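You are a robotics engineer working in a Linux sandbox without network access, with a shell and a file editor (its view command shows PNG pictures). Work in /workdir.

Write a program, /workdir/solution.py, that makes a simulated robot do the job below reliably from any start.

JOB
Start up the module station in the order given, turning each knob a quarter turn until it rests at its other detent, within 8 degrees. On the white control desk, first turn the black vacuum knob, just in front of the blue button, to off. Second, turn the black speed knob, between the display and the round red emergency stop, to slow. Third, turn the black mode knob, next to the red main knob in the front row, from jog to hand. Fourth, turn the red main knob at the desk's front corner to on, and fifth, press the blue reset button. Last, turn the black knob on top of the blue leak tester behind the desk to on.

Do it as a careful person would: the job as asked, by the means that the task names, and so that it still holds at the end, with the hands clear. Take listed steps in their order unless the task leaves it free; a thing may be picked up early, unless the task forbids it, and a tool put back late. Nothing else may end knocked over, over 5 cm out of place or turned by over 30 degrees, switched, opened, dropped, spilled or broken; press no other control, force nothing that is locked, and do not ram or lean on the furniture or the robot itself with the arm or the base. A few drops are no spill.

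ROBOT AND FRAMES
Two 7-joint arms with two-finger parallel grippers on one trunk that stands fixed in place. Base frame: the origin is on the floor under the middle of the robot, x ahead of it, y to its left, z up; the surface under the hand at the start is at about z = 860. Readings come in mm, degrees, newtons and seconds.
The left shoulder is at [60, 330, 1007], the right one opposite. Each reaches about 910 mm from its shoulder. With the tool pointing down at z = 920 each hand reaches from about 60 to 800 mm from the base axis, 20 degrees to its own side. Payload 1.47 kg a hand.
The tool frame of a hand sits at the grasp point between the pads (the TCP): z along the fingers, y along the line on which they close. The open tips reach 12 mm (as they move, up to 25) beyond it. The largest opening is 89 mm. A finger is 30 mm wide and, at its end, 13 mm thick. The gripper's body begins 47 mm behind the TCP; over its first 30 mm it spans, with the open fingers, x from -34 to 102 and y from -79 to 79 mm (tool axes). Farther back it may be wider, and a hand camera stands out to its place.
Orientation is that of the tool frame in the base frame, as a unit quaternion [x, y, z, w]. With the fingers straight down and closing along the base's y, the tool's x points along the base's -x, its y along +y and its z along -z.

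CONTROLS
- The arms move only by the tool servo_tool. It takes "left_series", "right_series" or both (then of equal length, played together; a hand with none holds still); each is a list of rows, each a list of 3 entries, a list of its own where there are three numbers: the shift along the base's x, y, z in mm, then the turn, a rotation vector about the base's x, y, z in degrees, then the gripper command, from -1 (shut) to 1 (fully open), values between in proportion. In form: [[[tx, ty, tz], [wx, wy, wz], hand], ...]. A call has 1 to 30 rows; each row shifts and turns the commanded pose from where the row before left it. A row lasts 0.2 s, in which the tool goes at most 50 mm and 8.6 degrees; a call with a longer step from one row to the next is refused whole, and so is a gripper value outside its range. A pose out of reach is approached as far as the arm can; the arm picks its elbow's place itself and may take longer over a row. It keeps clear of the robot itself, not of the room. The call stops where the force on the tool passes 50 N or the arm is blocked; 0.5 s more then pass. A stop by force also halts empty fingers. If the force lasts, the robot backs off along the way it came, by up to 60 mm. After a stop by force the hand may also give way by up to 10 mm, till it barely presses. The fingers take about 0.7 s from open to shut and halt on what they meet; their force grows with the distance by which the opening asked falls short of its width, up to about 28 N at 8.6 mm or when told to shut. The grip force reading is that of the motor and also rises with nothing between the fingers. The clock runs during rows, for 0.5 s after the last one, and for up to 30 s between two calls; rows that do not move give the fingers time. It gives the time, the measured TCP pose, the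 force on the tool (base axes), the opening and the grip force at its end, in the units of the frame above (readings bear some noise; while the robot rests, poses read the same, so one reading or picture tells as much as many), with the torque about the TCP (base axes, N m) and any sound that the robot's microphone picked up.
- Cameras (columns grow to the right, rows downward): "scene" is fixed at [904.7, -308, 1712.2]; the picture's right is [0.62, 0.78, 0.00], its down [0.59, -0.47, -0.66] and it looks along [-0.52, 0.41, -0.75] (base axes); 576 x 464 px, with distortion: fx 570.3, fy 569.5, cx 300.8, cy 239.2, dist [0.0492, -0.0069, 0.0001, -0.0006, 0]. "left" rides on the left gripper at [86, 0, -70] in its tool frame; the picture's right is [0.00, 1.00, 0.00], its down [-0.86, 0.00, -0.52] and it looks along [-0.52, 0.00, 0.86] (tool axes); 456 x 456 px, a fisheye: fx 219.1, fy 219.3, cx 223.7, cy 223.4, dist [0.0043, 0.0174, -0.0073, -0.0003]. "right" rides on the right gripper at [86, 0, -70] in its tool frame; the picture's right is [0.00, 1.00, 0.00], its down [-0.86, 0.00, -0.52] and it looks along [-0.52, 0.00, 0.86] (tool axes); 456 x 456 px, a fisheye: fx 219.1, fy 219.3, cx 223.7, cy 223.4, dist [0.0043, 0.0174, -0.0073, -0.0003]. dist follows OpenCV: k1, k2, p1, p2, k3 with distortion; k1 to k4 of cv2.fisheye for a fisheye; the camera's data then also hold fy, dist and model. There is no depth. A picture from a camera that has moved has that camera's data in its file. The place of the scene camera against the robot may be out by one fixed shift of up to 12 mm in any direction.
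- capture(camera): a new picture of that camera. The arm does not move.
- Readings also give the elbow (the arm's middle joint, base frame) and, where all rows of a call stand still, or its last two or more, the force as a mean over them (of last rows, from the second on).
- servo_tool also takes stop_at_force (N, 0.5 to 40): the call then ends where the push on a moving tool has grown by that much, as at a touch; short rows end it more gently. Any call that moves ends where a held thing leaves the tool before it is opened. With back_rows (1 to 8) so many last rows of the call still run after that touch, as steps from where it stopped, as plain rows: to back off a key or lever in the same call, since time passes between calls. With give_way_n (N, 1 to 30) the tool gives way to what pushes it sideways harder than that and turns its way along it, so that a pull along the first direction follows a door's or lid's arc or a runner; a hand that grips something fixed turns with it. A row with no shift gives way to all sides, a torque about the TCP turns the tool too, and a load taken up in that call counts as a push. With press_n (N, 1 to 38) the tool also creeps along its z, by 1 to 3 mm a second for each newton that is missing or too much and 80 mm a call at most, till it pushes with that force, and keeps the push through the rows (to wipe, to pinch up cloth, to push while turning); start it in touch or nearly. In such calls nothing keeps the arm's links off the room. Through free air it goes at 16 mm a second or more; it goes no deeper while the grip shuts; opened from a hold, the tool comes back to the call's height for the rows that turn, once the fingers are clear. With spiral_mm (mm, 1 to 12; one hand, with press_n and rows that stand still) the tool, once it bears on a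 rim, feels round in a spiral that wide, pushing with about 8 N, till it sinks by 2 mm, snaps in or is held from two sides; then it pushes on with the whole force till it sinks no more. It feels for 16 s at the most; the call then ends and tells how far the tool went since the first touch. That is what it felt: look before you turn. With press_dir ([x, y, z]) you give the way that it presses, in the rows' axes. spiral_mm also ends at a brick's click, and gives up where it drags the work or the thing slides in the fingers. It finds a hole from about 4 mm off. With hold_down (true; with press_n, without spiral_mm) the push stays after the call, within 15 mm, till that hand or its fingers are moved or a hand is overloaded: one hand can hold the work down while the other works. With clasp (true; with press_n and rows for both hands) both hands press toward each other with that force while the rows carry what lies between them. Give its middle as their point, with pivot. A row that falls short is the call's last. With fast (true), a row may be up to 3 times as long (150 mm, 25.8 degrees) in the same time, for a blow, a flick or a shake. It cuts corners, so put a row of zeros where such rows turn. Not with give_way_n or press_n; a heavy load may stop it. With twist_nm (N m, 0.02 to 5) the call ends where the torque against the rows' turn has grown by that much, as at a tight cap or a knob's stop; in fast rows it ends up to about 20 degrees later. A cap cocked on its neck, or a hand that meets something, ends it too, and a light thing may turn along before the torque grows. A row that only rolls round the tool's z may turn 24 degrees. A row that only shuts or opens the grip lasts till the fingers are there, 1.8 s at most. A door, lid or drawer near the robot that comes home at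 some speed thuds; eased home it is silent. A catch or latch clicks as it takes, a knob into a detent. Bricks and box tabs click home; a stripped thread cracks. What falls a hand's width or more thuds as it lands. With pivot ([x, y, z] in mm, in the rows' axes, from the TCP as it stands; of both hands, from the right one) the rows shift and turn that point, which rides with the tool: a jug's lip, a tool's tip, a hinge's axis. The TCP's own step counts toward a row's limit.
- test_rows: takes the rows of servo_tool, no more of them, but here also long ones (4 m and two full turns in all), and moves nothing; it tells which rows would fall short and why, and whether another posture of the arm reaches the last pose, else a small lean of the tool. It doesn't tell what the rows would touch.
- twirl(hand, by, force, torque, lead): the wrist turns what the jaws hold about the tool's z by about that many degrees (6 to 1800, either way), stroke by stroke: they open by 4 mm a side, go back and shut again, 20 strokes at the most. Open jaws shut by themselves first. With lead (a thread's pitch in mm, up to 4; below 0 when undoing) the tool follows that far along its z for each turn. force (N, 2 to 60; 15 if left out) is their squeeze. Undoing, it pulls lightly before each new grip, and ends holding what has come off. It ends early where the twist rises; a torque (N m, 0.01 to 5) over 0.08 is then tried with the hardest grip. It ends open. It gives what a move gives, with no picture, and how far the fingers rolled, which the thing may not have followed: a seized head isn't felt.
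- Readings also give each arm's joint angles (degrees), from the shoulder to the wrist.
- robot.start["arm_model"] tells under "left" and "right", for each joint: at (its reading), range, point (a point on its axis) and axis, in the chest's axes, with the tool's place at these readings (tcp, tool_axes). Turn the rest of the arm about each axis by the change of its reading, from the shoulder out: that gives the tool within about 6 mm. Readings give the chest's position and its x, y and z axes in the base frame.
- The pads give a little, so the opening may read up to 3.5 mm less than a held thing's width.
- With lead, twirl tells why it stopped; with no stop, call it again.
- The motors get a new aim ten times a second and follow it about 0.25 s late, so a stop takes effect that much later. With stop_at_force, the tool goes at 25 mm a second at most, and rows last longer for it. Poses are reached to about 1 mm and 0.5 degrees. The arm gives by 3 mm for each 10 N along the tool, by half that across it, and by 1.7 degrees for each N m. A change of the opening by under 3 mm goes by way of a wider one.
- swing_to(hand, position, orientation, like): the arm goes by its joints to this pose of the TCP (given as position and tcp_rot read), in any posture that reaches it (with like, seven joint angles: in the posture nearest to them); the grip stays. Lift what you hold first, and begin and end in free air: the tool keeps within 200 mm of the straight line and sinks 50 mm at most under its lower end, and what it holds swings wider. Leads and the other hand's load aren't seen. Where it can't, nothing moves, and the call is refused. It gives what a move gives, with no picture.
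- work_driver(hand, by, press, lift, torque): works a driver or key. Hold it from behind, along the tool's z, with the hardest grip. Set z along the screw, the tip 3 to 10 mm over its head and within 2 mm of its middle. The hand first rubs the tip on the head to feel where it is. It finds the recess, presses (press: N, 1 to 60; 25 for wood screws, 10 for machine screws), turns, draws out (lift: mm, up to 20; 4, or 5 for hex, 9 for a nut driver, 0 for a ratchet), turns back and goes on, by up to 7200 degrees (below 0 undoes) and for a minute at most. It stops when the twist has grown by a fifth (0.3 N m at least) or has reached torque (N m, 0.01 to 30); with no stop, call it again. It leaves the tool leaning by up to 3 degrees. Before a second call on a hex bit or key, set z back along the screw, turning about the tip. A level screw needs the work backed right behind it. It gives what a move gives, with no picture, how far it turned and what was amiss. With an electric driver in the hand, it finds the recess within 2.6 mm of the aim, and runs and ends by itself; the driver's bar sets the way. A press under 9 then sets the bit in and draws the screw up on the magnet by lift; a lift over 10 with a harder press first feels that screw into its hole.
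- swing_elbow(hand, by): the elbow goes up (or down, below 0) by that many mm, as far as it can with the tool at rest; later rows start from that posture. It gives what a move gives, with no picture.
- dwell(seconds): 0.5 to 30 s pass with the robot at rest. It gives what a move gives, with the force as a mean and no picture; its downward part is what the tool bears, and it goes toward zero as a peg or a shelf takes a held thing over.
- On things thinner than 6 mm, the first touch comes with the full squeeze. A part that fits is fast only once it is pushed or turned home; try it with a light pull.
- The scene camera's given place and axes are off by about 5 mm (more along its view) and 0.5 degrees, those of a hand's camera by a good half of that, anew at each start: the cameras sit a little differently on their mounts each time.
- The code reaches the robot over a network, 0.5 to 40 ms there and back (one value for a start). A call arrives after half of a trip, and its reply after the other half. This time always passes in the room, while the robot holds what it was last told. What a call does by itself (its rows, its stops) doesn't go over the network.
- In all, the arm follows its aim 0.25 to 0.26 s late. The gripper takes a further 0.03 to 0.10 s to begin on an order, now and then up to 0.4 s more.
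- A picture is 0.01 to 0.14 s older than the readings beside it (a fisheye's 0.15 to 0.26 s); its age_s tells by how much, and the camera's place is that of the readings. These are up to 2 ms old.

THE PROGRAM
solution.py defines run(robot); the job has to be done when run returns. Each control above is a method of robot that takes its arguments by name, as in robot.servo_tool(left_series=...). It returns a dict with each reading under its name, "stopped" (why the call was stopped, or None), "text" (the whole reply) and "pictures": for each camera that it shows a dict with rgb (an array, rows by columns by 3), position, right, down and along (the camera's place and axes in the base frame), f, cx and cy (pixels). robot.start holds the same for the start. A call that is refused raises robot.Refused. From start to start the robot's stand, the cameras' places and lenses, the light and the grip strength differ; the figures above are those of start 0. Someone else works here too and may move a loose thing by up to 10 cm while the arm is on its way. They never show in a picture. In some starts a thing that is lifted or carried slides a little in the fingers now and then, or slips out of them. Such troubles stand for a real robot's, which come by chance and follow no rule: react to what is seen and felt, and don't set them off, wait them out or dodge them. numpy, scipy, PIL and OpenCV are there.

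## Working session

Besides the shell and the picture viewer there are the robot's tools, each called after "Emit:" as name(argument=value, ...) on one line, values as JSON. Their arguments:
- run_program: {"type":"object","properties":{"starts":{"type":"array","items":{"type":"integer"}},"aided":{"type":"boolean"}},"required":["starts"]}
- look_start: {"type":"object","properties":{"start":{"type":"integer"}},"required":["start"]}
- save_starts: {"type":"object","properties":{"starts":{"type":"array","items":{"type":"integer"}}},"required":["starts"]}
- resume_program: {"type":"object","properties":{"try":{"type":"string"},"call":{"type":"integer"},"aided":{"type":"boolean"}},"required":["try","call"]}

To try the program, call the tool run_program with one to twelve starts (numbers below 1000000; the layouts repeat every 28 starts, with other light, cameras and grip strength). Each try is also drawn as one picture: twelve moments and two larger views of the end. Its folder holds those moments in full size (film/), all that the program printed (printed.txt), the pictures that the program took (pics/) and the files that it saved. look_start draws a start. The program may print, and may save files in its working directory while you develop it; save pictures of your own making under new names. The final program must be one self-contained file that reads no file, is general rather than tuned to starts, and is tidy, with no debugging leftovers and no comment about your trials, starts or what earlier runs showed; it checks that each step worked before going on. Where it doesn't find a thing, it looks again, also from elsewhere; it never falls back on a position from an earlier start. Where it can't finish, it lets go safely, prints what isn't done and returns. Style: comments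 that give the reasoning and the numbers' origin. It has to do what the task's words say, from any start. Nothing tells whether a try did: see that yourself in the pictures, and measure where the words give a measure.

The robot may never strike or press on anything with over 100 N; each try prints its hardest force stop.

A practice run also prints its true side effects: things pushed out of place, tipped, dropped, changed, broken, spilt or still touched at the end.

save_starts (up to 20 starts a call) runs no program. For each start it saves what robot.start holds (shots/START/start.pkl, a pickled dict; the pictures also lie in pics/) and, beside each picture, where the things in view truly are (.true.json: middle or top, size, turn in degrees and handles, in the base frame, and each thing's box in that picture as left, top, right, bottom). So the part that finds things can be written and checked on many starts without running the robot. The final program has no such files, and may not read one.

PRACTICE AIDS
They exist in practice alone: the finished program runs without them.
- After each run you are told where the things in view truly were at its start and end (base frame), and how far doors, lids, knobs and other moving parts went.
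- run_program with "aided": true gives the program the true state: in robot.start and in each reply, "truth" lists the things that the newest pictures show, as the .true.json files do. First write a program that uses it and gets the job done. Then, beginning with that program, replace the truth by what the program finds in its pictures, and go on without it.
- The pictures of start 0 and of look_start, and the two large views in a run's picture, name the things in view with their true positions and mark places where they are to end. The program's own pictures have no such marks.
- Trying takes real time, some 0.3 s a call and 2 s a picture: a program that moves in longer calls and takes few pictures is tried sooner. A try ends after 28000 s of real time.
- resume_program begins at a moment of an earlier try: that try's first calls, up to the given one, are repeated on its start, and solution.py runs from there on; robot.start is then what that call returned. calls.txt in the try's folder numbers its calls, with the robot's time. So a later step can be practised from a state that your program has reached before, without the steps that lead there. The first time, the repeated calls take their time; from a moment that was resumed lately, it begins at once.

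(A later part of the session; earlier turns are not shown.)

```bash
cd /workdir && wc main.py && cat main.py
```

```text
  704  4382 34644 main.py
"""Start up the module station: four desk knobs, the reset button, then the leak tester's knob.

The left hand does all the work, since the tester is nearer to its shoulder and a tall tool
stands on the right. Controls are first found by colour and by where the job says they lie.
Each knob is then measured from close by, using the white stripe on its bar, gripped by the
bar, turned, and read again. Units are mm and degrees; headings count counter-clockwise from
the base's x.
"""

import itertools
from collections import namedtuple
from functools import cached_property, partial

import cv2
import numpy as np
from scipy.optimize import least_squares
from scipy.spatial.transform import Rotation
from scipy.special import ndtr

UP = np.array([0.0, 0.0, 1.0])

# A selector knob, as measured on the part: a bar of 34 x 9 on a hub of 33 diameter, with a
# white stripe along the pointing half of the bar's top.
HUB_DEPTH = 20.0        # top of the hub under the top of the bar; a knob's patch centres there
BAR_WIDTH = 9.0
STRIPE_START = 4.6      # from the knob's axis
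STRIPE_WIDTH = 2.6

# The gripper, from its description.
FULL_OPENING = 89.0
TIP = 24.0              # nearly shut fingers end this far beyond the TCP
CAMERA = np.array([86.0, 0.0, -70.0])
FINGERS_DOWN = Rotation.from_quat([0.0, 1.0, 0.0, 0.0])

# The left hand's resting place from its shoulder: 450 out, 30 degrees to the right, and some
# 350 over the bench. The joint angles are the arm model's for that pose with the elbow up and
# neither upper arm nor forearm twisted, which leaves every joint room on both sides.
REST = np.array([390.0, -225.0, 200.0])
PLAIN_POSTURE = [30.0, 1.0, 0.0, 75.0, 0.0, 103.0, -150.0]

WORK_OPENING = 30.0     # 10 mm of play on each side of a bar, yet clear of the neighbours
HOVER = 65.0            # TCP back from a knob's top: the tips clear all controls by 25 or more
SEARCH_RADIUS = 28.0    # under half of the 65 between two knobs, so a neighbour is never taken
OVERTURN = 2.5          # past the detent; takes up the give of pads and wrist
ANGLE_TOLERANCE = 4.0   # half of what the job allows; the stripe reads to about 1.5
TOUCH_N = 8.0           # well over the force reading's noise, and harmless to a control
TWIST_NM = 0.5          # five times what a knob needs, so only a stop or a jam reaches it
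ATTEMPTS = 3

# Close looks at a knob: the hand's heading from the desk's "away" (None: along the bar), how
# far the camera is brought over the knob, and the least lean. The stripe reads best from above
# or along the bar. The first three differ in roll and lean, which lays the camera's mounting
# error open; the others are spares.
LOOKS = ((150, 50, 20), (90, 50, 0), (None, 0, 0), (120, 70, 10), (90, 20, 0), (150, 20, 10),
         (45, 0, 0))

Patch = namedtuple("Patch", "view ray angle")
Sighting = namedtuple("Sighting", "view pixel pointer")
Desk = namedtuple("Desk", "reset main stop")


class Failed(Exception):
    """A step can't be done."""


def direction(heading):
    return np.array([np.cos(np.radians(heading)), np.sin(np.radians(heading)), 0.0])


def heading_of(vector):
    return np.degrees(np.arctan2(vector[1], vector[0]))


def wrap(angle):
    return (angle + 180.0) % 360.0 - 180.0


# ------------------------------------------------------------------------------------ seeing

class View:
    """One picture with its camera. `mount` is the error of the camera's stated place and axes
    (shift and rotation vector, in its own axes). The left hand's views all share one such
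    array, so refining it corrects them together."""

    def __init__(self, picture, mount=None):
        self.rgb = np.asarray(picture["rgb"], np.float32)
        self.stated_place = np.asarray(picture["position"], float)
        self.stated_axes = np.array([picture[k] for k in ("right", "down", "along")], float).T
        self.focal = np.array([picture["f"], picture.get("fy", picture["f"])], float)
        self.centre = np.array([picture["cx"], picture["cy"]], float)
        self.dist = np.asarray(picture.get("dist", np.zeros(5)), float)
        self.fisheye = picture.get("model") == "fisheye"
        self.mount = np.zeros(6) if mount is None else mount

    @property
    def place(self):
        return self.stated_place + self.stated_axes @ self.mount[:3]

    @property
    def axes(self):
        return self.stated_axes @ Rotation.from_rotvec(self.mount[3:], degrees=True).as_matrix()

    def project(self, points):
        """Pixels of points in the base frame. Only the hands' fisheyes are used this way."""
        x, y, z = np.moveaxis((points - self.place) @ self.axes, -1, 0)
        radius = np.hypot(x, y) + 1e-9
        angle = np.arctan2(radius, z)
        scale = angle * np.polyval([*self.dist[3::-1], 1.0], angle ** 2) / radius
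        return np.stack([x * scale, y * scale], -1) * self.focal + self.centre

    def sample(self, image, points):
        """The image's values at a two-dimensional array of points."""
        pixels = self.project(points).astype(np.float32)
        return cv2.remap(image, pixels[..., 0], pixels[..., 1], cv2.INTER_CUBIC)

    def ray(self, pixel):
        undistort = cv2.fisheye.undistortPoints if self.fisheye else cv2.undistortPoints
        flat = ((pixel - self.centre) / self.focal).reshape(1, 1, 2)
        way = self.axes @ np.append(undistort(flat, np.eye(3), self.dist), 1.0)
        return way / np.linalg.norm(way)

    @cached_property
    def colours(self):
        """Masks of the colours that matter, by ratios, so that exposure has little effect."""
        rgb = cv2.GaussianBlur(self.rgb, (0, 0), 0.7)
        # Bench, floor, robot and desk are near grey, so their median shows the colour cast.
        lit = rgb[(rgb.min(-1) > 40) & (rgb.max(-1) < 240)]
        grey = np.median(lit, axis=0) if len(lit) else np.full(3, 128.0)
        # The small offset keeps the grain in black areas from passing as colour.
        rgb = rgb * grey.mean() / grey + 4.0
        r, g, b = np.moveaxis(rgb, -1, 0)
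        return {
            # Glare pales the main knob's hub, so red is told by its hue: G and B stay alike.
            "red": (r > 1.35 * np.maximum(g, b)) & (np.abs(g - b) < 0.35 * (r - g)) & (r > 45),
            "yellow": (g > 1.45 * b) & (r > 1.45 * b) & (g > 0.7 * r) & (g > 55),
            "blue": (b > 1.45 * r) & (b > 1.12 * g) & (b > 50),
            "white": rgb.min(-1) > np.maximum(0.75 * rgb.max(-1), grey.mean()),
            "black": (rgb.max(-1) < 0.7 * grey.mean()) & (b < 1.3 * r),
        }

    def patches(self, colour, ground, share):
        """Compact patches of a colour, with at least that share of `ground` round them."""
        mask = self.colours[colour].astype(np.uint8)
        _, _, stats, middles = cv2.connectedComponentsWithStats(mask)
        rows, columns = np.indices(mask.shape)
        found = []
        for (_, _, width, height, area), middle in zip(stats[1:], middles[1:]):
            slender = max(width, height) > 2.5 * min(width, height)
            if area < 12 or area < 0.35 * width * height or slender:
                continue
            radius = np.sqrt(area / np.pi)
            distance = np.hypot(columns - middle[0], rows - middle[1])
            ring = (distance > radius + 1) & (distance < 2 * radius + 3)
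            if ring.any() and self.colours[ground][ring].mean() >= share:
                found.append(Patch(self, self.ray(middle), 2 * radius / self.focal[0]))
        return found


def meeting_point(patches):
    """The point nearest to the patches' rays."""
    across = [np.eye(3) - np.outer(p.ray, p.ray) for p in patches]
    return np.linalg.solve(sum(across), sum(a @ p.view.place for a, p in zip(across, patches)))


def find_things(views, colour, ground, share, diameters, support=2):
    """Middles of the things of that colour and size that `support` or more views agree on, the
    best supported first."""
    def fits(patch, point):
        offset = point - patch.view.place
        depth = offset @ patch.ray
        # A camera's stated place is off by some mm, and its axes by up to a degree (0.018).
        return (np.linalg.norm(offset - depth * patch.ray) < 5 + 0.018 * depth
                and diameters[0] < patch.angle * depth < diameters[1])

    patches = [p for view in views for p in view.patches(colour, ground, share)]
    groups = []
    for one, other in itertools.combinations(patches, 2):
        # Rays under 10 degrees apart give too poor a depth.
        if one.view is not other.view and one.ray @ other.ray < np.cos(np.radians(10)):
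            point = meeting_point([one, other])
            if fits(one, point) and fits(other, point):
                groups.append([p for p in patches if fits(p, point)])
    things = []
    for group in sorted(groups, key=len, reverse=True):
        point = meeting_point(group)
        if len(group) >= support and all(np.linalg.norm(point - known) > 30 for known in things):
            things.append(point)
    return things


def find_blue_buttons(views):
    """The reset button is a blue cap of 22 on the white desk."""
    return find_things(views, "blue", "white", 0.15, (13, 34))


def find_desk(views):
    """The desk's coloured controls, or None. The main knob (33 across) and the emergency stop
    (40) are both red on yellow, about as high as the blue button and within a hand's span of
    it and of each other; the main knob is the one in front."""
    reds = find_things(views, "red", "yellow", 0.03, (20, 55))
    for reset in find_blue_buttons(views):
        near = [p for p in reds if np.linalg.norm(p - reset) < 220 and abs(p[2] - reset[2]) < 55]
        if len(near) >= 2 and 80 < np.linalg.norm(near[0] - near[1]) < 180:
            return Desk(reset, *sorted(near[:2], key=lambda p: p[0]))
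    return None


def find_stripe(view, image, guess, headings):
    """The best place near the guess, at its height, for a knob's top with its pointer at one
    of the headings: (top, pointer), or None if nothing looks like it."""
    cell = 0.5
    reach, rim = int(SEARCH_RADIUS / cell), int(16 / cell)
    line = np.arange(-reach - rim, reach + rim + 1) * cell
    x, y = np.meshgrid(line, line, indexing="ij")
    level = guess + np.stack([x, y, np.zeros_like(x)], -1)
    plan = view.sample(image, level)
    white = max(np.percentile(plan, 99.5), 1.0)
    plan /= white

    # The shiny bezel can pass for a stripe, but then no dark hub lies beneath.
    disc = (np.hypot(x, y) <= 14)[reach:-reach, reach:-reach].astype(np.float32)
    beneath = view.sample(image, level - HUB_DEPTH * UP) / white
    hub = cv2.filter2D(beneath, -1, disc / disc.sum())[rim:-rim, rim:-rim]

    def on_bar(pointer, lengthwise, sideways):
        """The brightness at these spots of the bar's top, for every place of the knob."""
        spots = [a * direction(pointer) + s * direction(pointer + 90)
                 for a in lengthwise for s in sideways]
        corners = rim + np.round(np.array(spots)[:, :2] / cell).astype(int)
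        return np.array([plan[i:i + 2 * reach + 1, j:j + 2 * reach + 1] for i, j in corners])

    stripe, tail = range(6, 15, 2), range(-14, 2, 3)
    candidates = []
    for pointer in headings:
        light = on_bar(pointer, stripe, [0]).min(0)
        dark = np.max([on_bar(pointer, stripe, [-3]).mean(0), on_bar(pointer, stripe, [3]).mean(0),
                       on_bar(pointer, tail, [-2, 0, 2]).max(0)], axis=0)
        contrast = (light - dark) / (np.abs(light) + 0.2)
        score = contrast - 2 * hub
        at = np.unravel_index(score.argmax(), score.shape)
        candidates.append((score[at], contrast[at], pointer, at))
    _, contrast, pointer, (i, j) = max(candidates)
    # A sharp stripe has a contrast of about 0.7; blur can halve that, grain gives under 0.1.
    return (level[i + rim, j + rim], pointer) if contrast > 0.2 else None


def read_knob(view, guess, headings):
    """A knob's (top, pointer) in one view, at the guess's height, or None. A blurred stripe is
    fitted to the bar's top. Only its inner end is used for the place, as the outer one can
    merge with the white desk."""
    # In 2G - R the red bar is as dark as a black one, and white stays white.
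    image = np.maximum(2 * view.rgb[..., 1] - view.rgb[..., 0], 0)
    found = find_stripe(view, image, guess, headings)
    if found is None:
        return None
    top, pointer = found
    along, across = np.meshgrid(np.arange(-7.5, 9.6, 0.5), np.arange(-2.75, 2.8, 0.5))

    def misfit(values, seen):
        ahead, aside, slope, blur, floor, gain = values
        off = across - aside - slope * along
        band = ndtr((off + STRIPE_WIDTH / 2) / blur) - ndtr((off - STRIPE_WIDTH / 2) / blur)
        return (floor + gain * band * ndtr((along - ahead) / blur) - seen).ravel()

    for _ in range(2):
        forward, left = direction(pointer), direction(pointer + 90)
        start = top + STRIPE_START * forward
        seen = view.sample(image, start + along[..., None] * forward + across[..., None] * left)
        fit = least_squares(misfit, [0, 0, 0, 0.8, 0.1, 1], args=(seen / max(seen.max(), 1.0),),
                            bounds=([-4, -2, -0.3, 0.2, 0, 0.2], [4, 2, 0.3, 2.5, 0.7, 4]))
        ahead, aside, slope = fit.x[:3]
        pointer += np.degrees(np.arctan(slope))
        top = start + ahead * forward + aside * left - STRIPE_START * direction(pointer)
    return top, pointer


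def adjust(mount, knobs):
    """Fit the camera's mount (in place) and the knobs' tops to all sightings. `knobs` lists
    (top, sightings). Gives the last knob's top and its sightings' misses in pixels."""
    def misses(values):
        mount[:] = values[:6]
        return np.array([s.view.project(top) - s.pixel
                         for top, (_, sightings) in zip(values[6:].reshape(-1, 3), knobs)
                         for s in sightings])

    def weighted(values):
        # A stripe reads to half a pixel; the mount is stated to about 3 mm and 0.4 degrees.
        return np.r_[misses(values).ravel() / 0.5, values[:3] / 3.0, values[3:6] / 0.4]

    fit = least_squares(weighted, np.concatenate([mount] + [top for top, _ in knobs]),
                        loss="soft_l1")
    return fit.x[-3:], np.linalg.norm(misses(fit.x), axis=1)[-len(knobs[-1][1]):]


# ------------------------------------------------------------------------------------ moving

class Hand:
    """Moves one hand. Every move starts from the measured pose and is checked against it,
    because the arm settles up to 3 mm off, and falls short without a stop when stretched."""

    def __init__(self, robot, side):
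        self.robot, self.side = robot, side
        self.reading = robot.start
        self.opening = FULL_OPENING
        self.clicked = False

        model = robot.start["arm_model"][side]
        joints = np.array(model["point"], float)
        self.shoulder = robot.start["chest position"] + joints[1] @ robot.start["chest axes"]
        self.span = np.linalg.norm(joints[3] - joints[1]) + np.linalg.norm(joints[5] - joints[3])
< truncated lines 312-411 >
...hand.swing(self.rest, FINGERS_DOWN, PLAIN_POSTURE)):
            raise Failed("the left arm can't get into its working posture")

    def go(self, position, orientation):
        """Move through free air. If the arm falls short, unwind it and try once more."""
        arrived = self.hand.move(position, orientation)
        if not arrived and not self.hand.reading["stopped"]:
            self.unwind()
            arrived = self.hand.move(position, orientation)
        if not arrived:
            reason = self.hand.reading["stopped"] or "it falls short"
            raise Failed(f"the left hand can't get to {np.round(position)}: {reason}")

    def capture(self):
        return View(self.robot.capture(camera="left")["pictures"]["left"], self.mount)

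    def look_from(self, position, orientation):
        self.go(position, orientation)
        return self.capture()

    # The desk as a whole

    def park_right_hand(self):
        """High and in front of its own shoulder, it is out of the left arm's way."""
        right = Hand(self.robot, "right")
        height = max(right.position[2], right.shoulder[2] + 250)
        position = np.array([right.shoulder[0] + 240, right.shoulder[1], height])
        if not right.move(position, right.orientation, within=30.0):
            raise Failed("the right hand can't get out of the way")

    def survey_desk(self, views):
        """Find the desk from afar, then place its coloured controls from 170 above."""
        views, close_views = list(views), []
        desk = find_desk(views)
        # The fingers may hide a control, so sweep sideways at the resting height.
        for y in (30.0, 300.0, -100.0, 160.0):
            if desk is None:
                views.append(self.look_from(np.array([330.0, y, self.rest[2]]), FINGERS_DOWN))
                desk = find_desk(views)
        if desk is None:
            raise Failed("the control desk is not to be seen")
        self.unwind()

        # The first two looks share their heading, so the camera's mounting error shifts both
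        # alike and spares the depth. The others are for when those don't show all three.
        middle = np.mean(desk, axis=0)
        for heading, offset in ((90, [-60, -15, 170]), (90, [30, -15, 170]),
                                (90, [-20, 30, 210]), (0, [-40, 10, 170])):
            orientation = self.hand.facing(middle, heading, 0)
            position = middle + offset - orientation.apply(CAMERA)
            close_views.append(self.look_from(position, orientation))
            self.desk = find_desk(close_views)
            if self.desk is not None:
                break
        else:
            self.desk = find_desk(views + close_views) or desk
        # The emergency stop sits behind the main knob, to within a few degrees.
        self.away = heading_of(self.desk.stop - self.desk.main)

    def desk_knob_guess(self, name):
        """Where the job's words put a knob's top. The front row runs left from the main knob,
        by the mode knob, to the vacuum knob in front of the blue button. The speed knob is
        beside the emergency stop, halfway to the blue button's column, where the display is."""
        reset, main, stop = self.desk
        left = direction(self.away + 90)
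        row = left * ((reset - main) @ left)
        x, y, _ = {"main": main, "mode": main + row / 2, "vacuum": main + row,
                   "speed": stop + row / 2}[name]
        return np.array([x, y, self.knob_level()])

    def knob_level(self):
        """The height of the desk's knob tops: that of the first one, once it is measured."""
        return self.measured[0][0][2] if self.measured else self.desk.main[2] + HUB_DEPTH

    # Knobs

    def hover_pose(self, top, heading, lean, over=0.0):
        """The tool aimed at a knob from HOVER back, moved by `over` to bring the camera above."""
        orientation = self.hand.facing(top, heading, lean)
        return top - HOVER * orientation.apply(UP) + over * direction(heading), orientation

    def grip_pose(self, top, heading, lean):
        """Upright, the tips go 12 down the bar's 20. Leaning, one corner hangs lower, so they
        go less deep. The tool's axis crosses the knob's halfway down what the pads cover."""
        orientation = self.hand.facing(top, heading, lean)
        depth = 12.0 - 9.0 * np.sin(np.radians(lean))
        return top - depth / 2 * UP + (depth / 2 - TIP) * orientation.apply(UP), orientation

    def lean_for(self, top):
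        """The least lean that brings a knob within reach. Beyond 40 degrees the pads can no
        longer get down both sides of the bar."""
        for lean in range(41):
            if all(self.hand.reaches(*pose(top, self.away, lean))
                   for pose in (self.grip_pose, self.hover_pose)):
                return lean
        raise Failed("the knob is out of reach")

    def look_at_knob(self, top, pointer, look):
        """One close look. Gives a sighting of the knob near `top`, or None."""
        heading, over, lean = look
        heading = pointer if heading is None else self.away + heading
        view = self.look_from(*self.hover_pose(top, heading, max(lean, self.lean_for(top)), over))
        # The bezels' two ticks are at "away" and at "left", and a pointer stays between them.
        found = read_knob(view, top, self.away + np.arange(-18, 109, 6))
        return found and Sighting(view, view.project(found[0]), found[1])

    def measure_knob(self, guess):
        """The knob's (top, pointer) once three looks agree on it, else None."""
        self.hand.opening = WORK_OPENING
        top, pointer, sightings = guess, self.away, []
        for look in LOOKS:
            sighting = self.look_at_knob(top, pointer, look)
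            if sighting is None:
                continue
            sightings.append(sighting)
            agreed = max(([s for s in sightings if abs(s.pointer - other.pointer) < 5]
                          for other in sightings), key=len)
            while len(agreed) >= 2:
                before = self.mount.copy()
                fitted, misses = adjust(self.mount, self.measured + [(top, agreed)])
                # Three pixels are under 2 mm here. A far different height is another thing.
                if misses.max() < 3 and abs(fitted[2] - guess[2]) < 20:
                    top, pointer = fitted, float(np.median([s.pointer for s in agreed]))
                    break
                self.mount[:] = before
                del agreed[misses.argmax()]
            if len(agreed) >= 3:
                self.measured.append((top, agreed))
                return top, pointer
        return None

    def stroke(self, top, pointer, target):
        """Grip the bar, roll the hand till the bar is at the target, let go and back off."""
        hand, lean = self.hand, self.lean_for(top)
        slant = np.sin(np.radians(lean))
        position, orientation = self.grip_pose(top, pointer, lean)
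        self.go(*self.hover_pose(top, pointer, lean))
        hand.move(position, orientation, within=1.2, stop_at_force=TOUCH_N)
        # A touch in the last 4 is a low fingertip on the hub, with the pads beside the bar
        # already. An earlier one is a finger on top of the bar, which calls for a new look.
        if np.linalg.norm(hand.position - position) < 4.0:
            # Slanted pads meet a wider bar. Asking for 6 less than that squeezes with 20 N.
            asked = BAR_WIDTH + 8.0 * slant - 6.0
            hand.set_opening(asked)
            # Fingers that get to the opening asked hold nothing; far wider, they hold the hub.
            if asked + 1.5 < hand.read("opening") < asked + 14.0:
                # The lean stays as it is, since the arm has no reach to swing it round; the
                # slanted pads then creep up the bar, which a slow sinking counters, and give
                # about twice as much.
                beyond = OVERTURN * (1 + 2 * slant) * np.sign(target - pointer)
                end = hand.facing(top, target + beyond, lean)
                roll = (end * orientation.inv()).as_rotvec(degrees=True)
                hand.play(-8.0 * slant * UP, roll, turn_step=5.0, twist_nm=TWIST_NM)
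            hand.set_opening(WORK_OPENING)
        hand.back_off(HOVER - TIP)

    def rests_at(self, top, target):
        """Whether the knob, let go of, is seen to point at the target."""
        for look in ((None, 0, 0), (90, 50, 0), (150, 50, 20)):
            sighting = self.look_at_knob(top, target, look)
            if sighting and abs(sighting.pointer - target) <= ANGLE_TOLERANCE:
                return True
        return False

    def turn_knob(self, top, pointer):
        """Turn a measured knob to its other detent: from "away" to "left" or the reverse."""
        target = pointer + (90.0 if pointer < self.away + 45 else -90.0)
        for _ in range(ATTEMPTS):
            self.stroke(top, pointer, target)
            if self.rests_at(top, target):
                return
            found = self.measure_knob(top)
            if found is None:
                raise Failed("the knob can't be read after turning it")
            top, pointer = found
            if abs(pointer - target) <= ANGLE_TOLERANCE:
                return
        raise Failed(f"the knob stays {abs(pointer - target):.0f} degrees from its detent")

    def turn_desk_knob(self, name):
        found = self.measure_knob(self.desk_knob_guess(name))
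        if found is None:
            self.rise()
            self.survey_desk([self.capture()])
            found = self.measure_knob(self.desk_knob_guess(name))
        if found is None:
            raise Failed(f"the {name} knob is not to be seen")
        self.turn_knob(*found)

    def turn_tester_knob(self):
        """The knob is the black thing on blue behind the desk that is wider than a push button
        (22) and bears a stripe. The hand seeks it from 230 or more above the desk, well over
        the tester, and on the blue button's side, away from the tall tool. Only its own camera
        is used, whose mount is known by now."""
        self.rise()
        self.hand.opening = FULL_OPENING
        reset, ahead, left = self.desk.reset, direction(self.away), direction(self.away + 90)
        views, tried = [], []
        for forward, aside, height, heading in (
                (60, 0, 230, 90), (60, 0, 230, 155), (120, 0, 230, 140), (110, 60, 250, 110),
                (0, 0, 270, 45)):
            position = reset + forward * ahead + aside * left + height * UP
            views.append(self.look_from(
                position, self.hand.facing(position, self.away + heading, 30)))
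            # Two rays may cross by chance among the many dark spots, but hardly three.
            for middle in find_things(views, "black", "blue", 0.3, (27, 55), support=3):
                # The desk ends within 60 of the emergency stop; the tester stands taller than
                # the desk, and well under the seeking hand.
                behind = (middle - self.desk.stop) @ ahead > 60
                on_top = 0 < middle[2] - reset[2] < 180
                new = all(np.linalg.norm(middle - other) > 10 for other in tried)
                if behind and on_top and new:
                    tried.append(middle)
                    found = self.measure_knob(middle + HUB_DEPTH * UP)
                    if found is not None:
                        self.turn_knob(*found)
                        return
        raise Failed("the leak tester's knob is not to be seen")

    # The reset button

    def measure_button(self):
        """The blue cap's middle, from fresh close looks with the camera's mount now known."""
        guess, views = self.desk.reset, []
        # Hover as over a knob, since those stand higher than the cap.
        above = np.append(guess[:2], self.knob_level())
        for heading, over in ((90, 70), (90, 0), (150, 50), (0, 0)):
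            views.append(self.look_from(*self.hover_pose(above, self.away + heading, 0, over)))
            for middle in find_blue_buttons(views):
                if np.linalg.norm(middle - guess) < SEARCH_RADIUS:
                    return middle
        raise Failed("the reset button is not to be seen")

    def press_reset(self):
        """Press with shut fingers, their thin side toward the display just behind the button."""
        hand = self.hand
        hand.opening = 0.0
        for _ in range(ATTEMPTS):
            cap = self.measure_button()
            orientation = hand.facing(cap, self.away + 90, 0)
            self.go(cap + HOVER * UP, orientation)
            hand.clicked = False
            # The patch takes in the cap's sides, so its middle lies up to 8 under the top.
            if hand.move(cap + (TIP + 18) * UP, orientation, 1.5, stop_at_force=TOUCH_N):
                # The cap's spring is soft, so the touch comes at the end of its 4 of travel.
                # Another 4 asked of the yielding arm hold it there with some 6 N more.
                if not hand.play(-30 * UP, step=2.0, stop_at_force=TOUCH_N):
                    hand.play(-4 * UP, step=2.0)
            hand.back_off(HOVER - TIP)
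            if hand.clicked:
                return
        raise Failed("the reset button doesn't click")

    # Getting clear

    def rise(self):
        """From over the desk, go straight up till the tips clear its controls by about 75."""
        x, y, _ = self.hand.position
        self.go(np.array([x, y, self.desk.reset[2] + 130]), self.hand.orientation)

    def withdraw(self):
        """Let go, draw back along the fingers, and return to the resting place."""
        hand = self.hand
        if hand.opening < WORK_OPENING:
            hand.set_opening(WORK_OPENING)
        if hand.position[2] < self.rest[2] - 50:
            hand.back_off(40.0)
        self.go(self.rest, FINGERS_DOWN)


def run(robot):
    station = Station(robot)
    steps = [
        ("vacuum knob to off", partial(station.turn_desk_knob, "vacuum")),
        ("speed knob to slow", partial(station.turn_desk_knob, "speed")),
        ("mode knob to hand", partial(station.turn_desk_knob, "mode")),
        ("main knob to on", partial(station.turn_desk_knob, "main")),
        ("press reset", station.press_reset),
        ("leak tester to on", station.turn_tester_knob),
    ]
    try:
        station.park_right_hand()
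        station.survey_desk([View(picture) for picture in robot.start["pictures"].values()])
        # The order matters, so a step that fails ends the job.
        while steps:
            name, step = steps[0]
            step()
            print("Done:", name)
            del steps[0]
    except (Failed, robot.Refused) as reason:
        print(f"Stopped, because {reason}. Not done:", ", ".join(name for name, _ in steps))
    try:
        station.withdraw()
    except (Failed, robot.Refused) as reason:
        print(f"The hand is not back at rest, because {reason}.")
```

```bash
cd /workdir && sed -n 305,415p main.py; awk 'length>100' main.py | wc -l; python -m pyflakes main.py 2>/dev/null; python -m py_compile main.py && echo ok
```

```text
        self.clicked = False

        model = robot.start["arm_model"][side]
        joints = np.array(model["point"], float)
        self.shoulder = robot.start["chest position"] + joints[1] @ robot.start["chest axes"]
        self.span = np.linalg.norm(joints[3] - joints[1]) + np.linalg.norm(joints[5] - joints[3])
        # From the wrist's joint, the TCP lies so far along the tool and so far beside that.
        wrist_to_tcp = model["tcp"] - joints[5]
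        self.length = np.linalg.norm(model["tcp"] - joints[6]) + abs(
            (joints[6] - joints[5]) @ model["axis"][6])
        self.crank = np.sqrt(max(wrist_to_tcp @ wrist_to_tcp - self.length ** 2, 0.0))

    def read(self, name):
        return np.array(self.reading[f"{self.side}_{name}"], float)

    @property
    def position(self):
        return self.read("position")

    @property
    def orientation(self):
        return Rotation.from_quat(self.read("tcp_rot"))

    def facing(self, place, heading, lean):
        """The orientation that points down, leaning away from the shoulder, with the pads
        parallel to a level line of that heading and the camera behind."""
        outward = direction(heading_of(place - self.shoulder))
        z = np.sin(np.radians(lean)) * outward - np.cos(np.radians(lean)) * UP
        y = np.cross(direction(heading), z)
        y /= np.linalg.norm(y)
        return Rotation.from_matrix(np.c_[np.cross(y, z), y, z])

    def reaches(self, position, orientation):
        """Whether the wrist stays within 97.5 % of the arm's span, which leaves the elbow bent
        by 25 degrees."""
        z = orientation.apply(UP)
        offset = position - self.length * z - self.shoulder
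        beside = np.linalg.norm(np.cross(offset, z)) - self.crank
        return np.hypot(offset @ z, beside) < 0.975 * self.span

    def play(self, shift=(0, 0, 0), turn=(0, 0, 0), step=30.0, turn_step=8.0, **limits):
        """Shift and turn evenly, then rest for a row, so that the picture that may follow is
        of a still arm. False if the call was stopped."""
        count = int(max(1, np.ceil(np.linalg.norm(shift) / step),
                        np.ceil(np.linalg.norm(turn) / turn_step)))
        grip = float(2 * self.opening / FULL_OPENING - 1)
        rows = [[np.divide(shift, count).tolist(), np.divide(turn, count).tolist(), grip]] * count
        rows.append([[0, 0, 0], [0, 0, 0], grip])
        for first in range(0, len(rows), 30):
            series = {f"{self.side}_series": rows[first:first + 30]}
            self.reading = self.robot.servo_tool(**series, **limits)
            self.clicked |= "click" in str(self.reading.get("heard"))
            if self.reading["stopped"]:
                return False
        return True

    def set_opening(self, opening):
        self.opening = opening
        self.play()

    def error(self, position, orientation):
        return (position - self.position,
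                (orientation * self.orientation.inv()).as_rotvec(degrees=True))

    def move(self, position, orientation, within=5.0, **limits):
        """Go to a pose, correcting up to three times. False if stopped or left well short."""
        for _ in range(4):
            if not self.play(*self.error(position, orientation), **limits):
                return False
            shift, turn = map(np.linalg.norm, self.error(position, orientation))
            if shift < within and turn < 1.5:
                return True
        return shift < within + 2.0 and turn < 2.0

    def swing(self, position, orientation, like):
        """Go by the joints into the posture nearest to `like`. False if stopped."""
        self.reading = self.robot.swing_to(hand=self.side, position=position.tolist(),
                                           orientation=orientation.as_quat().tolist(), like=like)
        return not self.reading["stopped"]

    def back_off(self, distance):
        return self.play(-distance * self.orientation.apply(UP), step=15.0)


# ----------------------------------------------------------------------------------- the job

class Station:
    """The steps of the start-up, and what has been learnt about the station so far."""

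    def __init__(self, robot):
        self.robot = robot
        self.hand = Hand(robot, "left")
        self.rest = self.hand.shoulder + REST
        self.mount = np.zeros(6)
        self.measured = []      # (top, sightings) of the knobs so far, for the mount's sake
        self.desk = None
        self.away = 0.0         # heading from the desk's front to its back

    def unwind(self):
        """Bring the arm to its plain posture. Rows can't do that: with the upper arm twisted,
        they reach forward by winding the first joint round, up to its limit. A swing strays
        from its line, so it is made at the resting place."""
        hand = self.hand
        hand.move(self.rest, FINGERS_DOWN)
        high_up = np.linalg.norm(hand.position - self.rest) < 50
        if not (high_up and hand.swing(self.rest, FINGERS_DOWN, PLAIN_POSTURE)):
            raise Failed("the left arm can't get into its working posture")

    def go(self, position, orientation):
        """Move through free air. If the arm falls short, unwind it and try once more."""
        arrived = self.hand.move(position, orientation)
0
ok
```

```bash
cd /workdir && cp main.py solution.py && cmp main.py solution.py && grep -n -i -E "open\(|truth|debug|savez|imwrite|start [0-9]" solution.py; echo checked
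```

```text
checked
```

Emit:
run_program(starts=[31108,62219,252028,840031,14001,21760,345670,700020,9326,124437,420023,980027])

```text
start 31108: the program ran to its end; ended at 146 s after 98 calls; force stops 0; side effects: none; picture: runs/015_start31108/film.png
truly, at the start (base frame, mm): vacuum switch middle [465.0, 46.0, 927.0], turned to 90.0 degrees (shut 0.0, open 90.0); speed switch middle [600.0, -6.0, 927.0], turned to 90.0 degrees (shut 0.0, open 90.0); mode switch middle [465.0, -19.0, 927.0], turned to 0.0 degrees (shut 0.0, open 90.0); main switch middle [465.0, -84.0, 927.0], turned to 0.0 degrees (shut 0.0, open 90.0); reset button middle [547.0, 50.0, 923.0], slid to -0.0 (shut 0.0, open 4.0); leak tester switch middle [780.0, 10.0, 1022.0], turned to 0.0 degrees (shut 0.0, open 90.0); lower button middle [465.0, 160.0, 923.0], slid to -0.0 (shut 0.0, open 4.0); swing across button middle [465.0, 105.0, 923.0], slid to -0.0 (shut 0.0, open 4.0); jog front button middle [465.0, 267.0, 923.0], slid to -0.0 (shut 0.0, open 4.0); jog right button middle [498.0, 214.0, 923.0], slid to -0.0 (shut 0.0, open 4.0); raise button middle [535.0, 160.0, 923.0], slid to -0.0 (shut 0.0, open 4.0); swing square button middle [535.0, 105.0, 923.0], slid to -0.0 (shut 0.0, open 4.0); jog back button middle [535.0, 267.0, 923.0], slid to -0.0 (shut 0.0, open 4.0); battery pack middle [682.0, -210.0, 1124.0], turned -90.0 degrees; jog left button middle [498.0, 320.0, 923.0], slid to -0.0 (shut 0.0, open 4.0); teal pack release button middle [680.0, -233.0, 1125.0], turned to -0.0 degrees (shut 0.0, open 8.0)
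truly, at the end (base frame, mm): vacuum switch middle [465.0, 46.0, 927.0], turned to -0.0 degrees (shut 0.0, open 90.0); speed switch middle [600.0, -6.0, 927.0], turned to -0.0 degrees (shut 0.0, open 90.0); mode switch middle [465.0, -19.0, 927.0], turned to 90.0 degrees (shut 0.0, open 90.0); main switch middle [465.0, -84.0, 927.0], turned to 90.0 degrees (shut 0.0, open 90.0); reset button middle [547.0, 50.0, 923.0], slid to -0.0 (shut 0.0, open 4.0); leak tester switch middle [780.0, 10.0, 1022.0], turned to 90.0 degrees (shut 0.0, open 90.0); swing across button middle [465.0, 105.0, 923.0], slid to -0.0 (shut 0.0, open 4.0); lower button middle [465.0, 160.0, 923.0], slid to -0.0 (shut 0.0, open 4.0); swing square button middle [535.0, 105.0, 923.0], slid to -0.0 (shut 0.0, open 4.0); raise button middle [535.0, 160.0, 923.0], slid to -0.0 (shut 0.0, open 4.0); jog right button middle [498.0, 214.0, 923.0], slid to -0.0 (shut 0.0, open 4.0); jog front button middle [465.0, 267.0, 923.0], slid to -0.0 (shut 0.0, open 4.0); jog back button middle [535.0, 267.0, 923.0], slid to -0.0 (shut 0.0, open 4.0); emergency stop button middle [588.0, -79.0, 944.0], slid to 0.0 (shut 0.0, open 8.0); jog left button middle [498.0, 320.0, 923.0], slid to -0.0 (shut 0.0, open 4.0); vent button middle [770.0, 90.0, 1018.0], slid to -0.0 (shut 0.0, open 4.0)
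truly, parts that move: vacuum switch turns from 0 (shut) to 90 (open) degrees: 90 at the start, -0 to 90 on the way, -0 at the end; speed switch turns from 0 (shut) to 90 (open) degrees: 90 at the start, -0 to 90 on the way, -0 at the end; mode switch turns from 0 (shut) to 90 (open) degrees: 0 at the start, 0 to 90 on the way, 90 at the end; main switch turns from 0 (shut) to 90 (open) degrees: 0 at the start, 0 to 90 on the way, 90 at the end; reset button slides from 0 (shut) to 4 (open) mm: -0 at the start, -0 to 4 on the way, -0 at the end; leak tester switch turns from 0 (shut) to 90 (open) degrees: 0 at the start, 0 to 90 on the way, 90 at the end; lower button slides from 0 (shut) to 4 (open) mm: -0 at the start, -0 to -0 on the way, -0 at the end; swing across button slides from 0 (shut) to 4 (open) mm: -0 at the start, -0 to -0 on the way, -0 at the end
Done: vacuum knob to off
Done: speed knob to slow
Done: mode knob to hand
Done: main knob to on
Done: press reset
Done: leak tester to on

start 62219: the program ran to its end; ended at 138 s after 95 calls; force stops 0; side effects: none; picture: runs/015_start62219/film.png
truly, at the start (base frame, mm): vacuum switch middle [465.0, 46.0, 927.0], turned to 90.0 degrees (shut 0.0, open 90.0); speed switch middle [600.0, -6.0, 927.0], turned to 90.0 degrees (shut 0.0, open 90.0); mode switch middle [465.0, -19.0, 927.0], turned to 0.0 degrees (shut 0.0, open 90.0); main switch middle [465.0, -84.0, 927.0], turned to 0.0 degrees (shut 0.0, open 90.0); reset button middle [547.0, 50.0, 923.0], slid to -0.0 (shut 0.0, open 4.0); leak tester switch middle [780.0, 10.0, 1022.0], turned to 0.0 degrees (shut 0.0, open 90.0); swing across button middle [465.0, 105.0, 923.0], slid to -0.0 (shut 0.0, open 4.0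); lower button middle [465.0, 160.0, 923.0], slid to -0.0 (shut 0.0, open 4.0); jog right button middle [498.0, 214.0, 923.0], slid to -0.0 (shut 0.0, open 4.0); battery pack middle [682.0, -210.0, 1124.0], turned -90.0 degrees; teal pack release button middle [680.0, -233.0, 1125.0], turned to -0.0 degrees (shut 0.0, open 8.0); jog front button middle [465.0, 267.0, 923.0], slid to -0.0 (shut 0.0, open 4.0); swing square button middle [535.0, 105.0, 923.0], slid to -0.0 (shut 0.0, open 4.0); raise button middle [535.0, 160.0, 923.0], slid to -0.0 (shut 0.0, open 4.0); emergency stop button middle [588.0, -79.0, 944.0], slid to 0.0 (shut 0.0, open 8.0); knurled nut middle [510.0, -275.0, 901.0], turned -90.0 degrees
truly, at the end (base frame, mm): vacuum switch middle [465.0, 46.0, 927.0], turned to -0.0 degrees (shut 0.0, open 90.0); speed switch middle [600.0, -6.0, 927.0], turned to -0.0 degrees (shut 0.0, open 90.0); mode switch middle [465.0, -19.0, 927.0], turned to 90.0 degrees (shut 0.0, open 90.0); main switch middle [465.0, -84.0, 927.0], turned to 90.0 degrees (shut 0.0, open 90.0); reset button middle [547.0, 50.0, 923.0], slid to -0.0 (shut 0.0, open 4.0); leak tester switch middle [780.0, 10.0, 1022.0], turned to 90.0 degrees (shut 0.0, open 90.0); swing across button middle [465.0, 105.0, 923.0], slid to -0.0 (shut 0.0, open 4.0); lower button middle [465.0, 160.0, 923.0], slid to -0.0 (shut 0.0, open 4.0); swing square button middle [535.0, 105.0, 923.0], slid to -0.0 (shut 0.0, open 4.0); raise button middle [535.0, 160.0, 923.0], slid to -0.0 (shut 0.0, open 4.0); jog right button middle [498.0, 214.0, 923.0], slid to -0.0 (shut 0.0, open 4.0); jog front button middle [465.0, 267.0, 923.0], slid to -0.0 (shut 0.0, open 4.0); jog back button middle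 [535.0, 267.0, 923.0], slid to -0.0 (shut 0.0, open 4.0); emergency stop button middle [588.0, -79.0, 944.0], slid to 0.0 (shut 0.0, open 8.0); jog left button middle [498.0, 320.0, 923.0], slid to -0.0 (shut 0.0, open 4.0); vent button middle [770.0, 90.0, 1018.0], slid to -0.0 (shut 0.0, open 4.0)
truly, parts that move: vacuum switch turns from 0 (shut) to 90 (open) degrees: 90 at the start, -0 to 90 on the way, -0 at the end; speed switch turns from 0 (shut) to 90 (open) degrees: 90 at the start, -0 to 90 on the way, -0 at the end; mode switch turns from 0 (shut) to 90 (open) degrees: 0 at the start, 0 to 90 on the way, 90 at the end; main switch turns from 0 (shut) to 90 (open) degrees: 0 at the start, 0 to 90 on the way, 90 at the end; reset button slides from 0 (shut) to 4 (open) mm: -0 at the start, -0 to 4 on the way, -0 at the end; leak tester switch turns from 0 (shut) to 90 (open) degrees: 0 at the start, 0 to 90 on the way, 90 at the end; swing across button slides from 0 (shut) to 4 (open) mm: -0 at the start, -0 to -0 on the way, -0 at the end; lower button slides from 0 (shut) to 4 (open) mm: -0 at the start, -0 to -0 on the way, -0 at the end
Done: vacuum knob to off
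Done: speed knob to slow
Done: mode knob to hand
Done: main knob to on
Done: press reset
Done: leak tester to on

start 252028: the program ran to its end; ended at 148 s after 103 calls; force stops 0; side effects: none; picture: runs/015_start252028/film.png
truly, at the start (base frame, mm): vacuum switch middle [465.0, 46.0, 927.0], turned to 90.0 degrees (shut 0.0, open 90.0); speed switch middle [600.0, -6.0, 927.0], turned to 90.0 degrees (shut 0.0, open 90.0); mode switch middle [465.0, -19.0, 927.0], turned to 0.0 degrees (shut 0.0, open 90.0); main switch middle [465.0, -84.0, 927.0], turned to 0.0 degrees (shut 0.0, open 90.0); reset button middle [547.0, 50.0, 923.0], slid to -0.0 (shut 0.0, open 4.0); leak tester switch middle [780.0, 10.0, 1022.0], turned to 0.0 degrees (shut 0.0, open 90.0); lower button middle [465.0, 160.0, 923.0], slid to -0.0 (shut 0.0, open 4.0); swing across button middle [465.0, 105.0, 923.0], slid to -0.0 (shut 0.0, open 4.0); jog right button middle [498.0, 214.0, 923.0], slid to -0.0 (shut 0.0, open 4.0); jog front button middle [465.0, 267.0, 923.0], slid to -0.0 (shut 0.0, open 4.0); raise button middle [535.0, 160.0, 923.0], slid to -0.0 (shut 0.0, open 4.0); swing square button middle [535.0, 105.0, 923.0], slid to -0.0 (shut 0.0, open 4.0); battery pack middle [682.0, -210.0, 1124.0], turned -90.0 degrees; jog back button middle [535.0, 267.0, 923.0], slid to -0.0 (shut 0.0, open 4.0); teal pack release button middle [680.0, -233.0, 1125.0], turned to -0.0 degrees (shut 0.0, open 8.0); jog left button middle [498.0, 320.0, 923.0], slid to -0.0 (shut 0.0, open 4.0)
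truly, at the end (base frame, mm): vacuum switch middle [465.0, 46.0, 927.0], turned to -0.0 degrees (shut 0.0, open 90.0); speed switch middle [600.0, -6.0, 927.0], turned to -0.0 degrees (shut 0.0, open 90.0); mode switch middle [465.0, -19.0, 927.0], turned to 90.0 degrees (shut 0.0, open 90.0); main switch middle [465.0, -84.0, 927.0], turned to 90.0 degrees (shut 0.0, open 90.0); reset button middle [547.0, 50.0, 923.0], slid to -0.0 (shut 0.0, open 4.0); leak tester switch middle [780.0, 10.0, 1022.0], turned to 90.0 degrees (shut 0.0, open 90.0); swing across button middle [465.0, 105.0, 923.0], slid to -0.0 (shut 0.0, open 4.0); lower button middle [465.0, 160.0, 923.0], slid to -0.0 (shut 0.0, open 4.0); swing square button middle [535.0, 105.0, 923.0], slid to -0.0 (shut 0.0, open 4.0); raise button middle [535.0, 160.0, 923.0], slid to -0.0 (shut 0.0, open 4.0); jog right button middle [498.0, 214.0, 923.0], slid to -0.0 (shut 0.0, open 4.0); jog front button middle [465.0, 267.0, 923.0], slid to -0.0 (shut 0.0, open 4.0); jog back button middle [535.0, 267.0, 923.0], slid to -0.0 (shut 0.0, open 4.0); emergency stop button middle [588.0, -79.0, 944.0], slid to 0.0 (shut 0.0, open 8.0); jog left button middle [498.0, 320.0, 923.0], slid to -0.0 (shut 0.0, open 4.0); vent button middle [770.0, 90.0, 1018.0], slid to -0.0 (shut 0.0, open 4.0)
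truly, parts that move: vacuum switch turns from 0 (shut) to 90 (open) degrees: 90 at the start, -0 to 90 on the way, -0 at the end; speed switch turns from 0 (shut) to 90 (open) degrees: 90 at the start, -0 to 90 on the way, -0 at the end; mode switch turns from 0 (shut) to 90 (open) degrees: 0 at the start, 0 to 90 on the way, 90 at the end; main switch turns from 0 (shut) to 90 (open) degrees: 0 at the start, 0 to 90 on the way, 90 at the end; reset button slides from 0 (shut) to 4 (open) mm: -0 at the start, -0 to 4 on the way, -0 at the end; leak tester switch turns from 0 (shut) to 90 (open) degrees: 0 at the start, 0 to 90 on the way, 90 at the end; lower button slides from 0 (shut) to 4 (open) mm: -0 at the start, -0 to -0 on the way, -0 at the end; swing across button slides from 0 (shut) to 4 (open) mm: -0 at the start, -0 to -0 on the way, -0 at the end
Done: vacuum knob to off
Done: speed knob to slow
Done: mode knob to hand
Done: main knob to on
Done: press reset
Done: leak tester to on

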